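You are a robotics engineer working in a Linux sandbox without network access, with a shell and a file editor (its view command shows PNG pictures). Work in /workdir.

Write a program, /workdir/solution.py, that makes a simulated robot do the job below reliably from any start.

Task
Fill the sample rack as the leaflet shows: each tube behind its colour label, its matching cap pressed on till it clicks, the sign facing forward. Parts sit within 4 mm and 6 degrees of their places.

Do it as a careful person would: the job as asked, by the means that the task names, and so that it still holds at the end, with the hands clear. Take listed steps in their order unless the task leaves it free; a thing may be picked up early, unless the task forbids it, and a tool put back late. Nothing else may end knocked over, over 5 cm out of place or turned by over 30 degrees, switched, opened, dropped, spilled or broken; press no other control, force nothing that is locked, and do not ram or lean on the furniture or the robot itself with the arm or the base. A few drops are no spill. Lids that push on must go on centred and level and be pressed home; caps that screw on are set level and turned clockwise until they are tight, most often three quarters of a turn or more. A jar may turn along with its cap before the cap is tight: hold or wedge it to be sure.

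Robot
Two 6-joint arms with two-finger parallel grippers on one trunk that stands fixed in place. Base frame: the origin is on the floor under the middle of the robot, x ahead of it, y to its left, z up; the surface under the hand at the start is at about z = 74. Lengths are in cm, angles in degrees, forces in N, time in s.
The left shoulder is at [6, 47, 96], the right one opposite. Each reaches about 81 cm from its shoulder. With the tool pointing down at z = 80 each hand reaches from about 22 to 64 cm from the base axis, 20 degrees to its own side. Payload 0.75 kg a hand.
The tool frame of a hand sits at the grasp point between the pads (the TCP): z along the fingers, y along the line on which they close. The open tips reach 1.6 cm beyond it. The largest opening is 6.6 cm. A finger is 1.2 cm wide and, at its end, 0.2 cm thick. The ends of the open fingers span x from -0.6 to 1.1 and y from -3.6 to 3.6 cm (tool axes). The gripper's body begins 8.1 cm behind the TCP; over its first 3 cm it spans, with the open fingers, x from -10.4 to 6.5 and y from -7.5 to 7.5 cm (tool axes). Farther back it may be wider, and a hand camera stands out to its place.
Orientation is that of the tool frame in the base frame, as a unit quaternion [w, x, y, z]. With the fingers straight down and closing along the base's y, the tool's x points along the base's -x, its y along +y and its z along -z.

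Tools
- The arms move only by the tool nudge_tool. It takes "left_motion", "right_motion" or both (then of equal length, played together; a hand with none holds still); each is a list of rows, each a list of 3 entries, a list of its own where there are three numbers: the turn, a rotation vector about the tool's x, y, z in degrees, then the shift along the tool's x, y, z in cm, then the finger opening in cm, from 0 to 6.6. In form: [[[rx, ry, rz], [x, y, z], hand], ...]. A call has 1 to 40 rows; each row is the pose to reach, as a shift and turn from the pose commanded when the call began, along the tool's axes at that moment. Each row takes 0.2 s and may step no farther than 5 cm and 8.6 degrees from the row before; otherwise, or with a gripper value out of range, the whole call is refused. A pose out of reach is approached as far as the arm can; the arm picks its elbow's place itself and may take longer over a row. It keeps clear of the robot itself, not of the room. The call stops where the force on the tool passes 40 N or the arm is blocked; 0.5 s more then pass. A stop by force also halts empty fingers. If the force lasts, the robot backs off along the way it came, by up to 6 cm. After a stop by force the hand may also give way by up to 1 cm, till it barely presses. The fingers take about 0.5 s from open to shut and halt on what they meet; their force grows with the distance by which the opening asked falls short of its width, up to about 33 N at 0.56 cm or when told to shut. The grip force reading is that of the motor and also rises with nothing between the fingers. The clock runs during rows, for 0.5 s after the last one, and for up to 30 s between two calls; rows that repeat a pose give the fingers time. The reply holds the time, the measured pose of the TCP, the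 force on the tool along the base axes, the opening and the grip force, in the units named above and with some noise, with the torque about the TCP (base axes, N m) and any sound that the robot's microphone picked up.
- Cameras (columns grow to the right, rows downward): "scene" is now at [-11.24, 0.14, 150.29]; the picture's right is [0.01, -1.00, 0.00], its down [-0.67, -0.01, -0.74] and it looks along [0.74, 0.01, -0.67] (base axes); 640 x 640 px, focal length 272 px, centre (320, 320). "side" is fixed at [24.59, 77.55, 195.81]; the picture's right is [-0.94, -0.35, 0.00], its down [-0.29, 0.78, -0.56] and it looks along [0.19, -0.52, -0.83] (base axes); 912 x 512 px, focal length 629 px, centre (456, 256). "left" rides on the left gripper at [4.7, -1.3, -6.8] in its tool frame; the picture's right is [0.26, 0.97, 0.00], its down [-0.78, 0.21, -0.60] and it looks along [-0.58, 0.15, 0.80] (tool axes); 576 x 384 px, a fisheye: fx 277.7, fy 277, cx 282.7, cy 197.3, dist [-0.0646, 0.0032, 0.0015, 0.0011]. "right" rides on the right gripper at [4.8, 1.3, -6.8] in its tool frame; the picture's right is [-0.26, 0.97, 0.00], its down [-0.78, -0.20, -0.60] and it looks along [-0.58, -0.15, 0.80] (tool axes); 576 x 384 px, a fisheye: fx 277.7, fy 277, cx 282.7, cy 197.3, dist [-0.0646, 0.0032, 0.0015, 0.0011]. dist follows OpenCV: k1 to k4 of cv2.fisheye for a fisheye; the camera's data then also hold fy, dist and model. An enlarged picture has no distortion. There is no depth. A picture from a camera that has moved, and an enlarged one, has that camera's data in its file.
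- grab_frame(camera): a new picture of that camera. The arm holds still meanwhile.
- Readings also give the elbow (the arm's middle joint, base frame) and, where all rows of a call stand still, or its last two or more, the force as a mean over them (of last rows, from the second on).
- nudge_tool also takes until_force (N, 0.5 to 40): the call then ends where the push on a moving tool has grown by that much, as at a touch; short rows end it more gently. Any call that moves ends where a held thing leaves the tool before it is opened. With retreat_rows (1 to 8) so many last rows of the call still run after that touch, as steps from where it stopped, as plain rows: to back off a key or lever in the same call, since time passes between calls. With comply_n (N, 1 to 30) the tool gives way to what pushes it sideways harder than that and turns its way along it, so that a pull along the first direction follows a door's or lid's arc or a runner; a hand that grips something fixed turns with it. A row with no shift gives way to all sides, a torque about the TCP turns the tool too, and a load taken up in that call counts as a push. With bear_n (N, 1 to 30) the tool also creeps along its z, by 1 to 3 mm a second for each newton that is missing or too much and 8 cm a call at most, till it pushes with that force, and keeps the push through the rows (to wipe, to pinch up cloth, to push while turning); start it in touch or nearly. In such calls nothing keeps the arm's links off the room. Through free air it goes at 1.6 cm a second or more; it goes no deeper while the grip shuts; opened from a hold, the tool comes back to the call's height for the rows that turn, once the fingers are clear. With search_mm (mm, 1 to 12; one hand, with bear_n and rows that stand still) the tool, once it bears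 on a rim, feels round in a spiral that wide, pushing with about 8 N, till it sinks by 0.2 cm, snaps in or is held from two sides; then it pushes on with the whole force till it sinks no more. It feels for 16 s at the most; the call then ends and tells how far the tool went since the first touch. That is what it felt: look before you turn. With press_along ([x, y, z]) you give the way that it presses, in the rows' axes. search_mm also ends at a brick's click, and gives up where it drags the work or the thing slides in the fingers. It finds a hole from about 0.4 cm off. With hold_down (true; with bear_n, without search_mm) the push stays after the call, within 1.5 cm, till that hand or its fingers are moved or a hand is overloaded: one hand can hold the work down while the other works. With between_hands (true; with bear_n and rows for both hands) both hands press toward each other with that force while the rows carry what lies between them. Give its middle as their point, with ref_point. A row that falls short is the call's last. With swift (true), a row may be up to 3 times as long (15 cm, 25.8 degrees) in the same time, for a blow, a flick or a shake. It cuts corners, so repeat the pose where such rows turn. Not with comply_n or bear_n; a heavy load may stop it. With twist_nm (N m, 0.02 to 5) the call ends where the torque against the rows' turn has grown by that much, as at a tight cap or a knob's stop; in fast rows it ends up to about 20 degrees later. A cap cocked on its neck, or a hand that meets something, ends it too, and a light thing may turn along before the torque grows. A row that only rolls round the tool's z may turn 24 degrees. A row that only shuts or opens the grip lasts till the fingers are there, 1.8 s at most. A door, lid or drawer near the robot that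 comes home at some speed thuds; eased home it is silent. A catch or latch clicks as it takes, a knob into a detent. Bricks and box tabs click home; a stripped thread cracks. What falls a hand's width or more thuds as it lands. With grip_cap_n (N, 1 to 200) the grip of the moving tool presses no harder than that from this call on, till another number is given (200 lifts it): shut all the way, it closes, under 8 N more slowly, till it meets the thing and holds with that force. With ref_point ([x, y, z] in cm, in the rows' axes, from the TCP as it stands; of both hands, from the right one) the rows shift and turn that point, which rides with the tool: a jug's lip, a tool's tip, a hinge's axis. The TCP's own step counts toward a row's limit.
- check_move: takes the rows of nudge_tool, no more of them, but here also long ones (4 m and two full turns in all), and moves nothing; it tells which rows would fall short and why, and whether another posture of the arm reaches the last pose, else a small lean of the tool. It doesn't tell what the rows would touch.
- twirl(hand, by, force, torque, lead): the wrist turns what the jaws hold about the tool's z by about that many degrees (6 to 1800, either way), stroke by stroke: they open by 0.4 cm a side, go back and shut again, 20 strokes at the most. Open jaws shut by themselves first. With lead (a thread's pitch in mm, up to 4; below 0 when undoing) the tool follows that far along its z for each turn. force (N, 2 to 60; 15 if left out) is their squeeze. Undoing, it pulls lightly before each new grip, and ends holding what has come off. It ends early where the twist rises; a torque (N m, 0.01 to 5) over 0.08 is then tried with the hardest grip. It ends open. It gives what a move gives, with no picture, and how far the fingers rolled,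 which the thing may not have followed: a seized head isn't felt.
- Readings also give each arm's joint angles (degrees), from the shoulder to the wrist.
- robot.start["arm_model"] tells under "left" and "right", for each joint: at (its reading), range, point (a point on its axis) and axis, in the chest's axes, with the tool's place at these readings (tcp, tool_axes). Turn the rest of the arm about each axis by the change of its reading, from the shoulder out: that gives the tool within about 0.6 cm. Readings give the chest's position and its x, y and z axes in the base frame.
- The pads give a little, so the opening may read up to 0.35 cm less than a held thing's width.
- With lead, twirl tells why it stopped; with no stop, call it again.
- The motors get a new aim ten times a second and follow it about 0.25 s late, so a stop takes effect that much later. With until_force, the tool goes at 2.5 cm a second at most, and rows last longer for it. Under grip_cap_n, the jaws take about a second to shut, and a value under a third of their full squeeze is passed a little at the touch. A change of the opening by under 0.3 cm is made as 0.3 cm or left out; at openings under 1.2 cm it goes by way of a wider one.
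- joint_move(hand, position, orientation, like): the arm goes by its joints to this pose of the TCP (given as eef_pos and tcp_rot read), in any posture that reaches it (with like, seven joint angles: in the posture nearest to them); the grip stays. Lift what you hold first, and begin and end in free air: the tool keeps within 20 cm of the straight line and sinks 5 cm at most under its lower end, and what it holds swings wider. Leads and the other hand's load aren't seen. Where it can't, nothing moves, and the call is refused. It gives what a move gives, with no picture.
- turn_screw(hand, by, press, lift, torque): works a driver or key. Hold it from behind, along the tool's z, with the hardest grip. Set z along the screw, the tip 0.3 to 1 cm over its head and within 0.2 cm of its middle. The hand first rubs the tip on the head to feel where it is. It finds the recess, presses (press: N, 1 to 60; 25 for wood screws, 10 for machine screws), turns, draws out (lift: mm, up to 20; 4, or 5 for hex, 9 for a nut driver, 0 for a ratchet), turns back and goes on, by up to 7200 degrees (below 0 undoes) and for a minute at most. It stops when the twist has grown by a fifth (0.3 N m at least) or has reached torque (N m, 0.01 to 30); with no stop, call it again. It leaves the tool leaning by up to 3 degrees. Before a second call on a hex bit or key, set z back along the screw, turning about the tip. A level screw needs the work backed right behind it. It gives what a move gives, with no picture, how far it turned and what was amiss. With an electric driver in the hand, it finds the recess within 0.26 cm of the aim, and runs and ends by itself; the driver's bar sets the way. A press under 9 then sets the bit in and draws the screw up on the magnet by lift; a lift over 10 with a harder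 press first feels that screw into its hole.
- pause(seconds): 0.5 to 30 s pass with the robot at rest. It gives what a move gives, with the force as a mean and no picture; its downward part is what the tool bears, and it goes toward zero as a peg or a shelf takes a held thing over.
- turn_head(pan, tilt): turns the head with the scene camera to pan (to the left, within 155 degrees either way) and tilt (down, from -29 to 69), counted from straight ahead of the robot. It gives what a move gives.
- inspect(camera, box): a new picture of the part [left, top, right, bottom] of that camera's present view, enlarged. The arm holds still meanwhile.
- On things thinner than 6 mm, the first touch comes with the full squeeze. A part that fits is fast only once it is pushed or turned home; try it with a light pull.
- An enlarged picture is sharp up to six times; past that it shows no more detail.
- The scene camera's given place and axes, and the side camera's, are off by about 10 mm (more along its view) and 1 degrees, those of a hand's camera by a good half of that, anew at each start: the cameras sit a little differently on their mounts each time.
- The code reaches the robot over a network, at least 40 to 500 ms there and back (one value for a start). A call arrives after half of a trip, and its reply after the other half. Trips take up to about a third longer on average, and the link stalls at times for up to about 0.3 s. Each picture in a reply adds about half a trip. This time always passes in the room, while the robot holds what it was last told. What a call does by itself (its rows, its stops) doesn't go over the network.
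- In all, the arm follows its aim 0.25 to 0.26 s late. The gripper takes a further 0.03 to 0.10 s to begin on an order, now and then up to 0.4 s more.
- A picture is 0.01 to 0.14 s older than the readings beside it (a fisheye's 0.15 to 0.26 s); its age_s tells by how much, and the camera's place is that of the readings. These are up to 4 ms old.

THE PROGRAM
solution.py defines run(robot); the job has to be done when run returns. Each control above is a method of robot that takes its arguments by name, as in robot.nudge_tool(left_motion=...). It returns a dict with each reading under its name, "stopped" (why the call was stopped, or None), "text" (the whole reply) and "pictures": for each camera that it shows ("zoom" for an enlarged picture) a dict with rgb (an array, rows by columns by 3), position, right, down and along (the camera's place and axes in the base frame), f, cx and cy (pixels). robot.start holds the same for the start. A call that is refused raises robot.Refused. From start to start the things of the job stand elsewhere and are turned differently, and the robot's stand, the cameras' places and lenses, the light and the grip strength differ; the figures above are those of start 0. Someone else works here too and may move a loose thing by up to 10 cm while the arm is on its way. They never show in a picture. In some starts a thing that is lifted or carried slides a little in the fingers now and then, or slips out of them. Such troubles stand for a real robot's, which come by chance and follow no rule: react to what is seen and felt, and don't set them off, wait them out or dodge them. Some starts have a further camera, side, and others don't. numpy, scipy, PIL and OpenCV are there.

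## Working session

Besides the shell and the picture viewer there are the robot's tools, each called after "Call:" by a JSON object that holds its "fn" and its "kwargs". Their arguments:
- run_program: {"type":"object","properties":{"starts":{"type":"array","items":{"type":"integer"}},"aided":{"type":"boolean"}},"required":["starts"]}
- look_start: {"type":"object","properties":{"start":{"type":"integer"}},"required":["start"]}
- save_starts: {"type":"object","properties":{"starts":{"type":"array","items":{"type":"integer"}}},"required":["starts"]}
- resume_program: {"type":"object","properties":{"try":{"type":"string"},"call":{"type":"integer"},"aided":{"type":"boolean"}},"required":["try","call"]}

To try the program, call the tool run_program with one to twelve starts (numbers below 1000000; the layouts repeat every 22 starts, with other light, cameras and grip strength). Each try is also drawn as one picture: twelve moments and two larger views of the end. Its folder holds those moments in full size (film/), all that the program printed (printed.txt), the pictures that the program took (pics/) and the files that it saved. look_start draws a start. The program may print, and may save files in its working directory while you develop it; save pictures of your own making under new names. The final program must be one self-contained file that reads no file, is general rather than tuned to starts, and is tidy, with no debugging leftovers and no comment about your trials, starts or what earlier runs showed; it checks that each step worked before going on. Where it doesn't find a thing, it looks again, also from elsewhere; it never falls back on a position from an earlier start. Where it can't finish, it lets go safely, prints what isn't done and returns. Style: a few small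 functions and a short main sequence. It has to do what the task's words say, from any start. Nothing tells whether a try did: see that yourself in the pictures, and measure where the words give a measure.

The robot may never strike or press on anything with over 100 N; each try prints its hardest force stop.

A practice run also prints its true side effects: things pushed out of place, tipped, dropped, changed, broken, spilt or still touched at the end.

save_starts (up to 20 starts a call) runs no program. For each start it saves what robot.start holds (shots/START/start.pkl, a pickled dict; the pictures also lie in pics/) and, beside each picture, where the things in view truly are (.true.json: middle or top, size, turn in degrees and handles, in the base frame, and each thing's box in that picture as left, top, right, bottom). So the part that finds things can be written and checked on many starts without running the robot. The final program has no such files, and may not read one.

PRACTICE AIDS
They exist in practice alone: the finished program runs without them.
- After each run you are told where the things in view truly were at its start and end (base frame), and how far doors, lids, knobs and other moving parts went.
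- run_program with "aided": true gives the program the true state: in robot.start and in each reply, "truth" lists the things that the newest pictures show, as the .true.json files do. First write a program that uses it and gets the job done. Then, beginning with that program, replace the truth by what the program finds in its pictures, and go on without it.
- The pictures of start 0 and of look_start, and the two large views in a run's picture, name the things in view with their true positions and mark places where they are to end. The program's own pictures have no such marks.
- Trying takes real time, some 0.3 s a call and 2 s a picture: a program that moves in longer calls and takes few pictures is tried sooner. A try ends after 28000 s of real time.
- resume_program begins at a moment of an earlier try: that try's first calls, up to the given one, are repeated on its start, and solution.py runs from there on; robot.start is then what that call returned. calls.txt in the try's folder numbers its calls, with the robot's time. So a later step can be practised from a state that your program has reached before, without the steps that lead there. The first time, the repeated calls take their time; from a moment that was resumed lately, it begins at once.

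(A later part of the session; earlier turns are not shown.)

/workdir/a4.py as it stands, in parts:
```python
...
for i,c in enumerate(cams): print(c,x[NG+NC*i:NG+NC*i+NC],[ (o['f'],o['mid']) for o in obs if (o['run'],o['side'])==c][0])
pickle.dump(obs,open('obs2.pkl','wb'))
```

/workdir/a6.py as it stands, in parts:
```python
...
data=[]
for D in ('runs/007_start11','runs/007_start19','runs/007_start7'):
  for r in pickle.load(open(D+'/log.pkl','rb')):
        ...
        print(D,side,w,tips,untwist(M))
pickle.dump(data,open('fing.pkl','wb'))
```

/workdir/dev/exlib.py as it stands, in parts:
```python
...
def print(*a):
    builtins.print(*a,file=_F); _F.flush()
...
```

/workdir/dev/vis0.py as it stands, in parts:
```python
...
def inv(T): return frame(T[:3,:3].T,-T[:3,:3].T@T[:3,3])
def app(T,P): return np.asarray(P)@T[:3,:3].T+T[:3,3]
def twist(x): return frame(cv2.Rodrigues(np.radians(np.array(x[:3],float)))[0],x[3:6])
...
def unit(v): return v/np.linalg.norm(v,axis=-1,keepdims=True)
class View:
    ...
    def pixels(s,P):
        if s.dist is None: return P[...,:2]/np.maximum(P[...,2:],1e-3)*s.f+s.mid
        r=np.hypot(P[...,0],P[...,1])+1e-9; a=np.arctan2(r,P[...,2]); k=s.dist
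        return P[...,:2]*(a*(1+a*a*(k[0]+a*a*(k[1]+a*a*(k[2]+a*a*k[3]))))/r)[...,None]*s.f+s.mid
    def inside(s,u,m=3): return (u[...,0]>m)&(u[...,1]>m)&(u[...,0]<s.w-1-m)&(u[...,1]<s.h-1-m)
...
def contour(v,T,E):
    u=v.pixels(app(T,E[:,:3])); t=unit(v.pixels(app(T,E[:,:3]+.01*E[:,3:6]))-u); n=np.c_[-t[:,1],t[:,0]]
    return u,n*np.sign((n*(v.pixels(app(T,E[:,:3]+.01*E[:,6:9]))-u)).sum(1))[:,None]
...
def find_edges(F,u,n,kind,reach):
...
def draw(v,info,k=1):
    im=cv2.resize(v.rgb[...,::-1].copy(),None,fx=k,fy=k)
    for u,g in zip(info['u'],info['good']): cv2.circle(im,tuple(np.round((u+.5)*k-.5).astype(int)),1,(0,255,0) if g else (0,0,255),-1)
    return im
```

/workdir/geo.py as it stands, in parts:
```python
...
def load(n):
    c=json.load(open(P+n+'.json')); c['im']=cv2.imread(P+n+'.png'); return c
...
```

```bash
cd /workdir; cat > a7.py <<'EOF'
import pickle,sys,warnings; warnings.simplefilter('ignore'); sys.path.insert(0,'dev')
from vis0 import *
import vis0
from scipy.optimize import least_squares
np.set_printoptions(precision=3,suppress=True,linewidth=200)
data=pickle.load(open('fing.pkl','rb'))
he={('runs/007_start11','left'):[0.27,-0.78,-0.38,-0.02,-0.1,-1.83],('runs/007_start11','right'):[-0.33,0.29,-0.59,-0.56,-0.16,-0.98],('runs/007_start19','left'):[0.41,-0.04,0.86,0.1,-0.1,-0.11],('runs/007_start19','right'):[0.34,1.13,0.22,-0.35,-0.18,0.14],('runs/007_start7','left'):[0.27,-0.05,-0.29,0.47,0.29,-0.25],('runs/007_start7','right'):[-0.41,-0.64,0.9,0.27,-0.29,-0.78]}
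obs=pickle.load(open('obs2.pkl','rb')); keys=list(he)
M0={k:[inv(o['tool'])@o['pose'] for o in obs if (o['run'],o['side'])==k][0] for k in keys}
d=[d for d in data if d['key']==keys[2]][0]; v=d['v']; M=M0[keys[2]]@twist(he[keys[2]])
def ray(x,y): return M[:3,:3]@np.r_[((np.array([x,y])+.5)/1.35-.5+[0,150]-v.mid)/v.f,1]
c=M[:3,3]
def on_y(px,y): r=ray(*px); return c+r*(y-c[1])/r[1]
for n,a,b in (('top',(252,76),(471,128)),('low',(252,104),(456,150)),('A',(60,445),(521,445))): print(n,on_y(a,-3.3),on_y(b,3.3))
def lines(g,w):
    x1,x2,z1,xa,t,xb,yb=g; out=[]
    for s in (-1,1):
        for a,b,inw,n in (((x2,0,z1),(xa,0,-3),(1,1,0),24),((x1,t,z1),(xb,yb,-1.5),(-1,-1,0),20),((x1,0,z1),(x2,0,z1),(0,1,-1),3)):
            a,b,inw=[np.array(p,float)*[1,s,1] for p in (a,b,inw)]
            for k in (np.arange(n)+1)/(n+1): out.append(np.r_[a+(b-a)*k+[0,s*w/2,0],unit(b-a),inw])
    return np.array(out)
g=np.array([.35,-.3,1.6,-.9,.15,1.,1.7]); X=np.array([he[k] for k in keys]); X0=X.copy()
for reach in (14,10,8,5,4,3,2,2):
    O=[]
    for d in data:
        i=keys.index(d['key']); T=inv(M0[d['key']]@twist(X[i])); E=lines(g,d['w']); u,n=contour(d['v'],T,E)
        F=cv2.GaussianBlur(d['v'].rgb.astype(np.float32),(0,0),.7)
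        off,st=find_edges(F,u,n,np.ones(len(u),int),reach); ok=(st>.25)&d['v'].inside(u)
        O.append((d,i,u+n*off[:,None],n,ok))
    def res(x):
        g=x[:7]; X=x[7:].reshape(6,6); out=[((X-X0)*[3,3,3,8,8,8]).ravel()*.5]
        for d,i,u,n,ok in O:
            p=d['v'].pixels(app(inv(M0[d['key']]@twist(X[i])),lines(g,d['w'])[:,:3])); out.append((((p-u)*n).sum(1))[ok])
        return np.concatenate(out)
    r=least_squares(res,np.r_[g,X.ravel()],loss='cauchy',f_scale=reach/6); g=r.x[:7]; X=r.x[7:].reshape(6,6)
    print(reach,g,np.median(abs(r.fun[36:])),np.mean(abs(r.fun[36:])<.7))
print(X-X0)
ims=[]
for d,i,u,n,ok in O[::3]:
    p=d['v'].pixels(app(inv(M0[d['key']]@twist(X[i])),lines(g,d['w'])[:,:3]))
    ims.append(draw(d['v'],dict(u=p,good=abs(((p-u)*n).sum(1))<.7))[170:480,30:540])
cv2.imwrite('v/a.png',np.vstack([np.hstack(ims[:3]),np.hstack(ims[3:])]))
EOF
time python3 a7.py
```

```text
top [ 0.606 -3.3    1.537] [0.742 3.3   1.049]
low [-0.409 -3.3    1.688] [-0.238  3.3    1.204]
A [-0.514 -3.3   -5.919] [-1.648  3.3   -5.515]
14 [ 0.857 -0.143  1.633 -0.747  0.14   1.643  1.15 ] 0.49287162303936416 0.6139817629179332
10 [ 0.814 -0.196  1.514 -0.751  0.137  1.536  1.219] 0.3289262952389441 0.6826241134751773
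8 [ 0.819 -0.189  1.518 -0.748  0.141  1.536  1.238] 0.30133668852294543 0.6956264775413712
5 [ 0.824 -0.183  1.512 -0.742  0.148  1.531  1.268] 0.25906162283774803 0.728254349130174
4 [ 0.83  -0.177  1.518 -0.74   0.15   1.534  1.281] 0.2328365385159903 0.7299757281553398
3 [ 0.828 -0.178  1.511 -0.748  0.149  1.524  1.298] 0.2109147240603354 0.7479826194909994
2 [ 0.82  -0.184  1.503 -0.773  0.149  1.501  1.325] 0.16171996551104179 0.7868318122555411
2 [ 0.827 -0.177  1.513 -0.778  0.147  1.502  1.342] 0.16809100974513436 0.7830065359477124
[[ 0.134 -0.728 -0.276  0.021  0.079  0.109]
 [ 0.231 -0.075  0.417 -0.066 -0.013  0.059]
 [-0.069 -0.926 -0.912  0.176 -0.238  0.049]
 [-0.181 -0.06   0.725 -0.047  0.127 -0.063]
 [-0.441 -0.095  0.187  0.042  0.085 -0.051]
 [ 0.078  1.874 -0.574 -0.306 -0.064 -0.016]]
real	1m13.666s
user	1m21.959s
sys	0m0.092s
```

View /workdir/v/a.png

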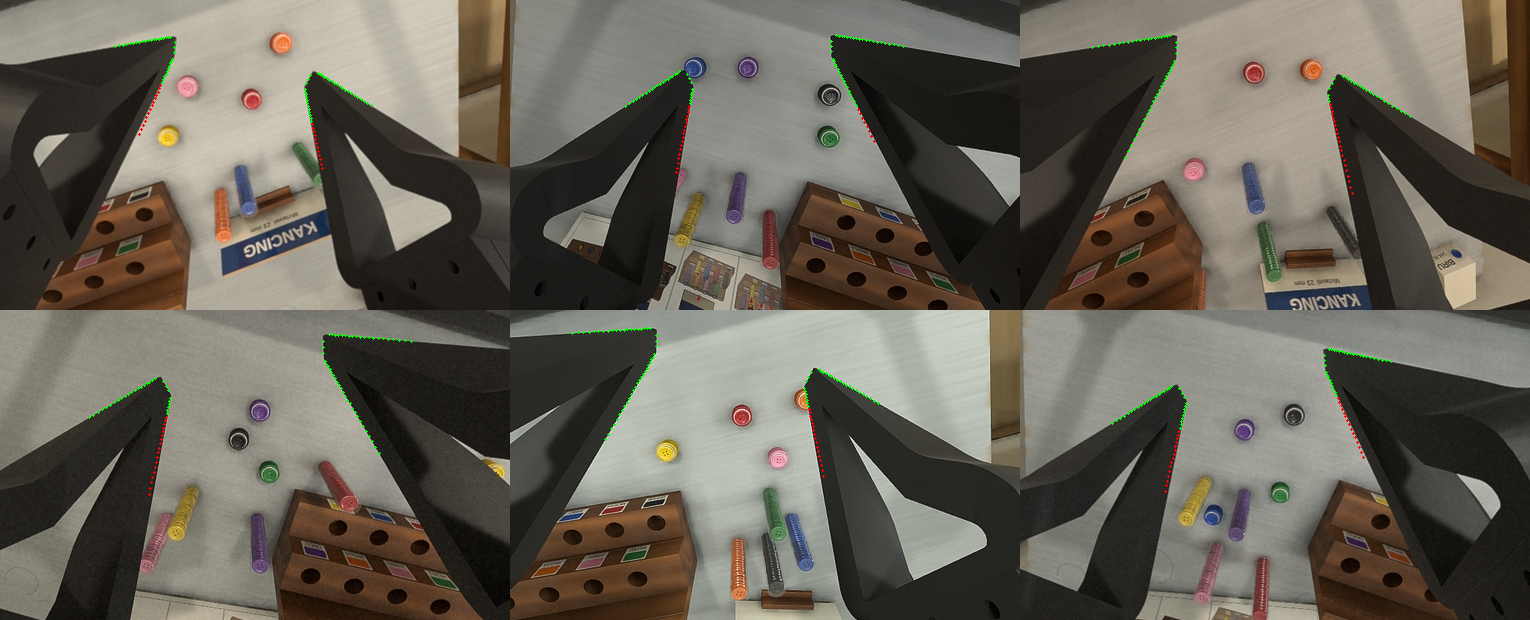

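```bash
cd /workdir && ls -la . dev && cat dev/kin.py && cat dev/exlib.py
```

```text
.:
total 96776
drwxr-xr-x  8 agent agent     4096 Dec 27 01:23 .
drwxr-xr-x 22 root  root      4096 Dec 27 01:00 ..
-rw-r--r--  1 agent agent     1018 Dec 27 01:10 a1.py
-rw-r--r--  1 agent agent     1344 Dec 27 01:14 a2.py
-rw-r--r--  1 agent agent     1622 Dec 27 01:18 a3.py
-rw-r--r--  1 agent agent     1943 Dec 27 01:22 a4.py
-rw-r--r--  1 agent agent     1848 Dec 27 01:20 a5.py
-rw-r--r--  1 agent agent     1255 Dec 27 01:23 a6.py
-rw-r--r--  1 agent agent     2758 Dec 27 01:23 a7.py
-rw-r--r--  1 agent agent    29741 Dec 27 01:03 all_truth.txt
drwxr-xr-x  2 agent agent     4096 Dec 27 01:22 dev
-rw-r--r--  1 agent agent 89590998 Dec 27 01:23 fing.pkl
-rw-r--r--  1 agent agent      635 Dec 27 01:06 geo.py
-rw-r--r--  1 agent agent     3024 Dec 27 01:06 geo2.py
-rw-r--r--  1 agent agent      713 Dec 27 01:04 mont.py
-rw-r--r--  1 agent agent  5121825 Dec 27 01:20 obs.pkl
-rw-r--r--  1 agent agent  4265279 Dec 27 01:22 obs2.pkl
drwxr-xr-x  2 agent agent     4096 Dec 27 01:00 pics
drwxr-xr-x  9 agent agent     4096 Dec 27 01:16 runs
drwxr-xr-x 24 agent agent     4096 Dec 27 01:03 shots
-rw-r--r--  1 agent agent     6793 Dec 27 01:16 solution.py
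drwxr-xr-x  3 agent agent     4096 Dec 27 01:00 start0
drwxr-xr-x  2 agent agent     4096 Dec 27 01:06 v

dev:
total 40
drwxr-xr-x 2 agent agent 4096 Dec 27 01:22 .
drwxr-xr-x 8 agent agent 4096 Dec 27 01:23 ..
-rw-r--r-- 1 agent agent 1395 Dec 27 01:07 e1.py
-rw-r--r-- 1 agent agent 1264 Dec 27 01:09 e2.py
-rw-r--r-- 1 agent agent 1606 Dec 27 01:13 e3.py
-rw-r--r-- 1 agent agent 2118 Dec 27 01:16 e4.py
-rw-r--r-- 1 agent agent 3530 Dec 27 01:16 exlib.py
-rw-r--r-- 1 agent agent 1145 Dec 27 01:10 kin.py
-rw-r--r-- 1 agent agent 6692 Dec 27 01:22 vis0.py
import numpy as np
from scipy.spatial.transform import Rotation as Rot
UP,FORE,HAND,BEND=30.594,30.0,19.97,11.31
def rot(ax,a): return Rot.from_euler(ax,a,degrees=True).as_matrix()
def fk(q,sg):
    """q in the robot's own signs; sg=+1 left"""
    R=rot('z',-sg*q[0]); p=np.array([6,47.*sg,96])
    p=p+R@rot('y',q[1]+BEND)@[0,0,UP]
    R=R@rot('y',q[1]+q[2]); p=p+R@[0,0,FORE]
    R=R@rot('z',-sg*q[3])@rot('y',q[4])@rot('z',-sg*q[5])
    return p+R@[0,0,HAND],R
def ik(p,R,sg,like=None):
    w=np.array(p)-HAND*R[:,2]-[6,47.*sg,96]
    az=np.degrees(np.arctan2(w[1],w[0])); r=np.hypot(w[0],w[1]); d=np.linalg.norm(w)
    a=np.degrees(np.arccos(np.clip((UP**2+d*d-FORE**2)/(2*UP*d),-1,1)))
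    b=np.degrees(np.arccos(np.clip((d*d-UP**2-FORE**2)/(2*UP*FORE),-1,1)))
    q1=np.degrees(np.arctan2(r,w[2]))-a-BEND; q2=b+BEND
    M=(rot('z',az)@rot('y',q1+q2)).T@R
    e=Rot.from_matrix(M).as_euler('ZYZ',degrees=True)
    wrap=lambda x:(x+180)%360-180
    c=[np.array([-sg*az,q1,q2,wrap(-sg*e[0]+k),s*e[1],wrap(-sg*e[2]+k)]) for s,k in ((1,0),(-1,180))]
    ref=np.zeros(6) if like is None else like
    return min(c,key=lambda q:abs(q[3]-ref[3]))
import numpy as np, pickle, cv2
from scipy.spatial.transform import Rotation as Rot
np.set_printoptions(precision=2,suppress=True,linewidth=200)
LOG=[]
import builtins
_F=open('out.txt','w')
def print(*a):
    builtins.print(*a,file=_F); _F.flush()
def tool_rot(az,tilt,roll=0):
    """fingers lean by tilt toward azimuth az"""
    return (Rot.from_euler('z',az,degrees=True)*Rot.from_euler('y',180-tilt,degrees=True)*Rot.from_euler('z',roll,degrees=True)).as_matrix()
def quat(q): return Rot.from_quat([q[1],q[2],q[3],q[0]]).as_matrix()
def rv(R): return np.degrees(Rot.from_matrix(R).as_rotvec())
def keep(r,tag):
    d={k:v for k,v in r.items() if k!='pictures'}
    d['tag']=tag
    d['pictures']={c:{k:(cv2.imencode('.png',v[...,::-1])[1] if k=='rgb' else v) for k,v in p.items()} for c,p in r.get('pictures',{}).items()}
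    LOG.append(d); return r
def save(): pickle.dump(LOG,open('log.pkl','wb'))
class Arm:
    def __init__(s,robot,side):
        s.robot,s.side=robot,side; s.read(robot.start); s.cp,s.cR=s.p.copy(),s.R.copy(); s.grip=min(6.6,s.w)
        s.sh=np.array([6,47 if side=='left' else -47,96.])
    def read(s,r):
        s.r=r; s.p=np.array(r[s.side+'_eef_pos']); s.R=quat(r[s.side+'_tcp_rot']); s.f=np.array(r[s.side+'_ft_force']); s.w=r[s.side+'_gripper_width']; s.q=np.array(r[s.side+'_joint angles']); s.gf=r[s.side+'_grip_force']
    def az(s,p): return np.degrees(np.arctan2(p[1]-s.sh[1],p[0]-s.sh[0]))
    def rows(s,p,R,step=4,grip=None,hold=0,turn=8):
        d=s.cR.T@(np.array(p)-s.cp); w=rv(s.cR.T@R)
        n=int(max(1,np.ceil(np.linalg.norm(d)/step),np.ceil(np.linalg.norm(w)/turn)))
        if grip is not None: s.grip=grip
        rows=[[list(map(float,w*(i+1)/n)),list(map(float,d*(i+1)/n)),s.grip] for i in range(n)]
        return rows+[rows[-1]]*hold
    def go(s,p=None,R=None,step=4,grip=None,hold=0,tag='',quiet=False,**kw):
        p=s.cp if p is None else np.array(p,float); R=s.cR if R is None else R
        rows=s.rows(p,R,step,grip,hold)
        r=s.robot.nudge_tool(**{s.side+'_motion':rows},**kw); s.read(r); keep(r,tag); LOG[-1]['cmd']=(s.side,p.copy(),R.copy())
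        s.cp,s.cR=p.copy(),R.copy()
        if r['stopped']: s.cp=s.p.copy()
        if not quiet: s.show(tag)
        return r
    def show(s,tag=''):
        r=s.r
        known=('time_s','left_','right_','chest','head','left joints','right joints')
        extra=[l for l in r['text'].split('\n') if not l.startswith(known)]
        print(f"{r['time_s']:.1f} {tag} {s.side[0]} p",s.p,'err',s.p-s.cp,rv(s.R@s.cR.T),'f',s.f,'w',s.w,s.gf,'q',s.q[[0,1,3,4,5,6]],r['stopped'] or '',extra or '')
    def settle(s,p,R,n=2,tag='settle'):
        for i in range(n): s.go(s.cp+np.array(p)-s.p,R@s.R.T@s.cR,tag=tag)
def truth(r): return {t['name']:t for t in r.get('truth',[])}
import warnings; warnings.simplefilter('ignore')
def _goq(s,q,grip=None,hold=0,tag='',step=4.5,**kw):
    sg=1 if s.side=='left' else -1
    q0=ik(s.cp,s.cR,sg,s.q[[0,1,3,4,5,6]])
    if grip is not None: s.grip=grip
    for n in range(1,41):
        P=[fk(q0+(q-q0)*i/n,sg) for i in range(n+1)]
        if all(np.linalg.norm(a[0]-b[0])<step and np.linalg.norm(rv(a[1].T@b[1]))<8 for a,b in zip(P,P[1:])): break
    rows=[[list(map(float,rv(s.cR.T@R))),list(map(float,s.cR.T@(p-s.cp))),s.grip] for p,R in P[1:]]
    rows=(rows+[rows[-1]]*hold)[:40]
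    r=s.robot.nudge_tool(**{s.side+'_motion':rows},**kw); s.read(r); keep(r,tag); LOG[-1]['cmd']=(s.side,*P[-1]); LOG[-1]['qc']=q.copy()
    s.cp,s.cR=P[-1]; s.show(tag); return r
Arm.goq=_goq
```

```bash
cd /workdir && cat dev/vis0.py && cat dev/e4.py && ls runs
```

```text
import numpy as np, cv2
from scipy.spatial.transform import Rotation as Rot
def frame(R=np.eye(3),p=(0,0,0)):
    T=np.eye(4); T[:3,:3]=R; T[:3,3]=p; return T
def inv(T): return frame(T[:3,:3].T,-T[:3,:3].T@T[:3,3])
def app(T,P): return np.asarray(P)@T[:3,:3].T+T[:3,3]
def twist(x): return frame(cv2.Rodrigues(np.radians(np.array(x[:3],float)))[0],x[3:6])
def untwist(T): return np.r_[np.degrees(Rot.from_matrix(T[:3,:3]).as_rotvec()),T[:3,3]]
def unit(v): return v/np.linalg.norm(v,axis=-1,keepdims=True)
class View:
    def __init__(s,pic):
        s.rgb=pic['rgb'] if pic['rgb'].ndim==3 else cv2.imdecode(pic['rgb'],1)[...,::-1]
        s.pose=frame(Rot.from_matrix(np.array([pic['right'],pic['down'],pic['along']]).T).as_matrix(),pic['position'])
        s.f=np.array([pic['f'],pic.get('fy',pic['f'])]); s.dist=pic.get('dist')
        s.mid=np.array([pic['cx'],pic['cy']])-(.5 if s.dist is None else 0)
        s.log=np.log(s.rgb.astype(np.float32)+12)
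        s.h,s.w=s.rgb.shape[:2]
    def pixels(s,P):
        if s.dist is None: return P[...,:2]/np.maximum(P[...,2:],1e-3)*s.f+s.mid
        r=np.hypot(P[...,0],P[...,1])+1e-9; a=np.arctan2(r,P[...,2]); k=s.dist
        return P[...,:2]*(a*(1+a*a*(k[0]+a*a*(k[1]+a*a*(k[2]+a*a*k[3]))))/r)[...,None]*s.f+s.mid
    def inside(s,u,m=3): return (u[...,0]>m)&(u[...,1]>m)&(u[...,0]<s.w-1-m)&(u[...,1]<s.h-1-m)
def sample(im,u):
    return cv2.remap(im,u[...,0].astype(np.float32),u[...,1].astype(np.float32),cv2.INTER_LINEAR,borderMode=cv2.BORDER_REPLICATE)
G=dict(yw=5.4,ym=-1.3,h1=3.6,h2=6.8,yb=1.9,yf=-4.5,pitch=6.5,xb0=-8.125,xf0=-11.375,sx=10.15,s0=6.0,s1=6.7,lw=1.83,lz0=1.0,lz1=3.4,lu0=4.2,lu1=6.6,r=1.39,H=11.8,X=15.,y0=-7.3,y1=7.3)
def rack_edges(G):
    """points, tangents, inward directions, kind: 0 outline, 1 dark inside, 2 bright inside"""
    g=type('g',(),G); out=[]
    def line(a,b,inw,kind,n,face,face2=None):
        a,b=np.array(a,float),np.array(b,float)
        for t in (np.arange(n)+.5)/n: out.append(np.r_[a+(b-a)*t,unit(b-a),inw,face,face if face2 is None else face2,kind])
    X,Y,Z=np.eye(3)
    prof=[(g.y0,0),(g.y0,g.h1),(g.ym,g.h1),(g.ym,g.h2),(g.yw,g.h2),(g.yw,g.H),(g.y1,g.H),(g.y1,0)]
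    faces=[-Y,Z,-Y,Z,-Y,Z,Y,-Z]
    for i in range(7):
        a,b=prof[i],prof[i+1]; n=int(np.hypot(a[0]-b[0],a[1]-b[1])/.5)
        for s in (-1,1): line((s*g.X,*a),(s*g.X,*b),-unit(s*X+faces[i]),0,n,faces[i],s*X)
    for i in (1,3,5,6): line((-g.X,*prof[i]),(g.X,*prof[i]),-unit(faces[i-1]+faces[i]),0,40,faces[i-1],faces[i])
    for x0,y,z,yl,z0,z1 in ((g.xb0,g.yb,g.h2,g.ym,g.lu0,g.lu1),(g.xf0,g.yf,g.h1,g.y0,g.lz0,g.lz1)):
        for i in range(4):
            x=x0+i*g.pitch
            for a in np.arange(32)*np.pi/16+np.pi/32:
                c,s=np.cos(a),np.sin(a); out.append(np.r_[x+g.r*c,y+g.r*s,z,-s,c,0,-c,-s,0,Z,Z,1])
            for s in (-1,1): line((x+s*g.lw,yl,z0),(x+s*g.lw,yl,z1),-s*X,2,5,-Y)
            line((x-g.lw,yl,z0),(x+g.lw,yl,z0),Z,2,7,-Y); line((x-g.lw,yl,z1),(x+g.lw,yl,z1),-Z,2,7,-Y)
    line((-g.sx,g.s0,g.H),(g.sx,g.s0,g.H),Y,1,24,Z); line((-g.sx,g.s1,g.H),(g.sx,g.s1,g.H),-Y,1,24,Z)
    for s in (-1,1): line((s*g.sx,g.s0+.15,g.H),(s*g.sx,g.s1-.15,g.H),-s*X,1,2,Z)
    return np.array(out)
def hits_rack(P,D,G=G,lo=.05,hi=1e3):
    hit=np.zeros(len(P),bool)
    for a,b in (((-15,G['y0'],0),(15,G['y1'],G['h1'])),((-15,G['ym'],0),(15,G['y1'],G['h2'])),((-15,G['yw'],0),(15,G['y1'],G['H']))):
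        t0,t1=(np.array(a)+.02-P)/(D+1e-9),(np.array(b)-.02-P)/(D+1e-9)
        hit|=np.maximum(np.minimum(t0,t1).max(1),lo)<np.minimum(np.maximum(t0,t1).min(1),hi)
    return hit
def visible(E,eye):
    P=E[:,:3]; D=unit(eye-P); a=(E[:,9:12]*D).sum(1); b=(E[:,12:15]*D).sum(1)
    ok=np.where(E[:,15]==0,a*b<0,a>.2)&~hits_rack(P,D)
    return ok&((E[:,15]>0)|~hits_rack(P-.15*E[:,6:9],-D))
def contour(v,T,E):
    u=v.pixels(app(T,E[:,:3])); t=unit(v.pixels(app(T,E[:,:3]+.01*E[:,3:6]))-u); n=np.c_[-t[:,1],t[:,0]]
    return u,n*np.sign((n*(v.pixels(app(T,E[:,:3]+.01*E[:,6:9]))-u)).sum(1))[:,None]
def features(v):
    L=v.log; lum=L.mean(2); wood=L[...,0]-L[...,2]
    return np.dstack([wood-lum,-lum,lum-wood])
WEIGHTS=np.array([[.2,-.4,-1],[-.5,-.35,-.15],[0,.4,.6]])
def find_edges(F,u,n,kind,reach):
    t=np.arange(-reach-1,reach+1.1,.5); tang=np.c_[-n[:,1],n[:,0]]
    prof=sum(sample(F,u[:,None]+t[None,:,None]*n[:,None]+k*tang[:,None]) for k in (-1,0,1))/3
    prof=np.einsum('ntc,nc->nt',prof,WEIGHTS[kind])/(prof.mean((1,2))+10)[:,None]
    g=prof[:,4:]-prof[:,:-4]; t=t[2:-2]
    i=np.argmax(np.minimum(g,.6+.2*g)*(1-.3*(t/reach)**2),1).clip(1,len(t)-2); k=np.arange(len(u))
    a,b,c=g[k,i-1],g[k,i],g[k,i+1]
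    off=t[i]+.25*np.clip((a-c)/np.minimum(a-2*b+c,-1e-6),-1,1)
    return off,b
def fit_rack(v,T,E=None,reaches=(12,8,5,3,2,2)):
    E0=rack_edges(G) if E is None else E; F=cv2.GaussianBlur(v.rgb.astype(np.float32),(0,0),.7)
    for reach in reaches:
        ok=visible(E0,inv(T)[:3,3])&(app(T,E0[:,:3])[:,2]>2); idx=np.flatnonzero(ok); E=E0[ok]
        u,n=contour(v,T,E); ok=v.inside(u,reach+2); E,u,n,idx=E[ok],u[ok],n[ok],idx[ok]
        off,st=find_edges(F,u,n,E[:,15].astype(int),reach)
        P=app(T,E[:,:3]); J=np.array([((v.pixels(app(twist(e*1e-3),P))-u)*n).sum(1)*1e3 for e in np.eye(6)]).T
        w0=np.clip(st/.3-.3,0,1); x=np.zeros(6)
        for s in (reach/2,reach/3,reach/4,reach/5,reach/6):
            w=w0/(1+((off-J@x)/max(s,.3))**2)**2
            x=np.linalg.solve(J.T@(J*w[:,None])+np.eye(6)*.3,J.T@(w*off))
        T=twist(x)@T; r=off-J@x
    good=(w0>.3)&(abs(r)<1)
    return T,dict(idx=idx,u=u+n*off[:,None],n=n,r=r,good=good,w=w,frac=good.mean(),rms=np.sqrt(np.mean(r[good]**2)))
def coarse(v,T,span=8,step=.7):
    E=rack_edges(G); E=E[visible(E,inv(T)[:3,3])&(app(T,E[:,:3])[:,2]>2)][::2]
    u,n=contour(v,T,E); kind=E[:,15].astype(int); sig=step*np.pi/180*v.f[0]*.5
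    F=cv2.GaussianBlur(features(v),(0,0),sig); gx,gy=cv2.Sobel(F,-1,1,0)*sig/8,cv2.Sobel(F,-1,0,1)*sig/8
    P=app(T,E[:,:3]); best=(-1,None); a=np.arange(-span,span+.01,step)
    for roll in np.arange(-6,6.1,1.5):
        X=np.array([(i,j,roll) for i in a for j in a]); R=Rot.from_rotvec(X,degrees=True).as_matrix()
        U=v.pixels(np.einsum('kij,nj->kni',R,P)); ok=v.inside(U); I=np.round(U*ok[...,None]).astype(int)
        g=gx[I[...,1],I[...,0],kind]*n[:,0]+gy[I[...,1],I[...,0],kind]*n[:,1]
        sc=(np.clip(g,-.05,.15)*ok).sum(1); k=sc.argmax()
        if sc[k]>best[0]: best=(sc[k],R[k])
    return frame(best[1])@T
def draw(v,info,k=1):
    im=cv2.resize(v.rgb[...,::-1].copy(),None,fx=k,fy=k)
    for u,g in zip(info['u'],info['good']): cv2.circle(im,tuple(np.round((u+.5)*k-.5).astype(int)),1,(0,255,0) if g else (0,0,255),-1)
    return im
def run(robot):
    A={'left':Arm(robot,'left'),'right':Arm(robot,'right')}
    keep(robot.start,'start')
    T=truth(robot.start); rk=T['sample rack']; c=np.array(rk['centre'])
    rng=np.random.default_rng(int(robot.start['left_eef_pos'][0]*100))
    tall=[np.array(t['centre']) for n,t in T.items() if 'button' in n]
    home=lambda a,sg: a.goq(ik([28,sg*45,103],tool_rot(0,0),sg),tag='home')
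    for side,sg in (('left',1),('right',-1)): home(A[side],sg)
    keep(robot.grab_frame(camera='scene'),'scene')
    v=robot.start['pictures']['scene']
    def scene(p,half):
        d=np.array(p)-v['position']; u=[v['cx']+v['f']*d@v['right']/(d@v['along']),v['cy']+v['f']*d@v['down']/(d@v['along'])]
        return keep(robot.inspect(camera='scene',box=[int(u[0]-half),int(u[1]-half),int(u[0]+half),int(u[1]+half)]),'scenezoom')
    scene(c,55); scene([50,32,77],90); scene([50,-28,77],90)
    for side,sg in (('left',1),('right',-1)):
        a=A[side]
        a.goq(ik([30,sg*30,100],tool_rot(-sg*30,-25),sg),tag='cal')
        for w in (6.6,4.5,2.5,0.5):
            a.go(grip=w,hold=4,tag='open'); keep(robot.inspect(camera=side,box=[90,40,490,380]),'fingers '+side)
        a.grip=6.6; n=0
        while n<26:
            low=n>=20
            p=np.array([rng.uniform(27,33),sg*rng.uniform(5,40),rng.uniform(79,84)]) if low else np.array([rng.uniform(28,52),sg*rng.uniform(-3,45),rng.uniform(91,100)])
            if low and min(np.linalg.norm((t-p)[:2]) for t in tall)<13: continue
            az=np.degrees(np.arctan2(c[1]-p[1],c[0]-p[0]))+rng.uniform(-25,25); R=tool_rot(az,rng.uniform(0,30))
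            if np.linalg.norm(p-HAND*R[:,2]-a.sh)>58.5: continue
            q=ik(p,R,sg)
            if q[4]<15 or abs(q[3])>70 or abs(q[5])>110: continue
            if n==20: a.goq(ik([28,sg*25,98],tool_rot(0,0),sg),tag='via')
            if low and n>20: a.go(a.cp+[0,0,12],tag='via')
            if low: a.goq(ik(p+[0,0,12],R,sg),tag='via')
            a.goq(q,hold=3,tag='pose'); n+=1
            keep(robot.inspect(camera=side,box=[90,0,490,240]),'rack '+side)
        a.go(a.cp+[0,0,15]); home(a,sg)
    save()
003_start0
004_start11
005_start11
006_start11
007_start11
007_start19
007_start7
```

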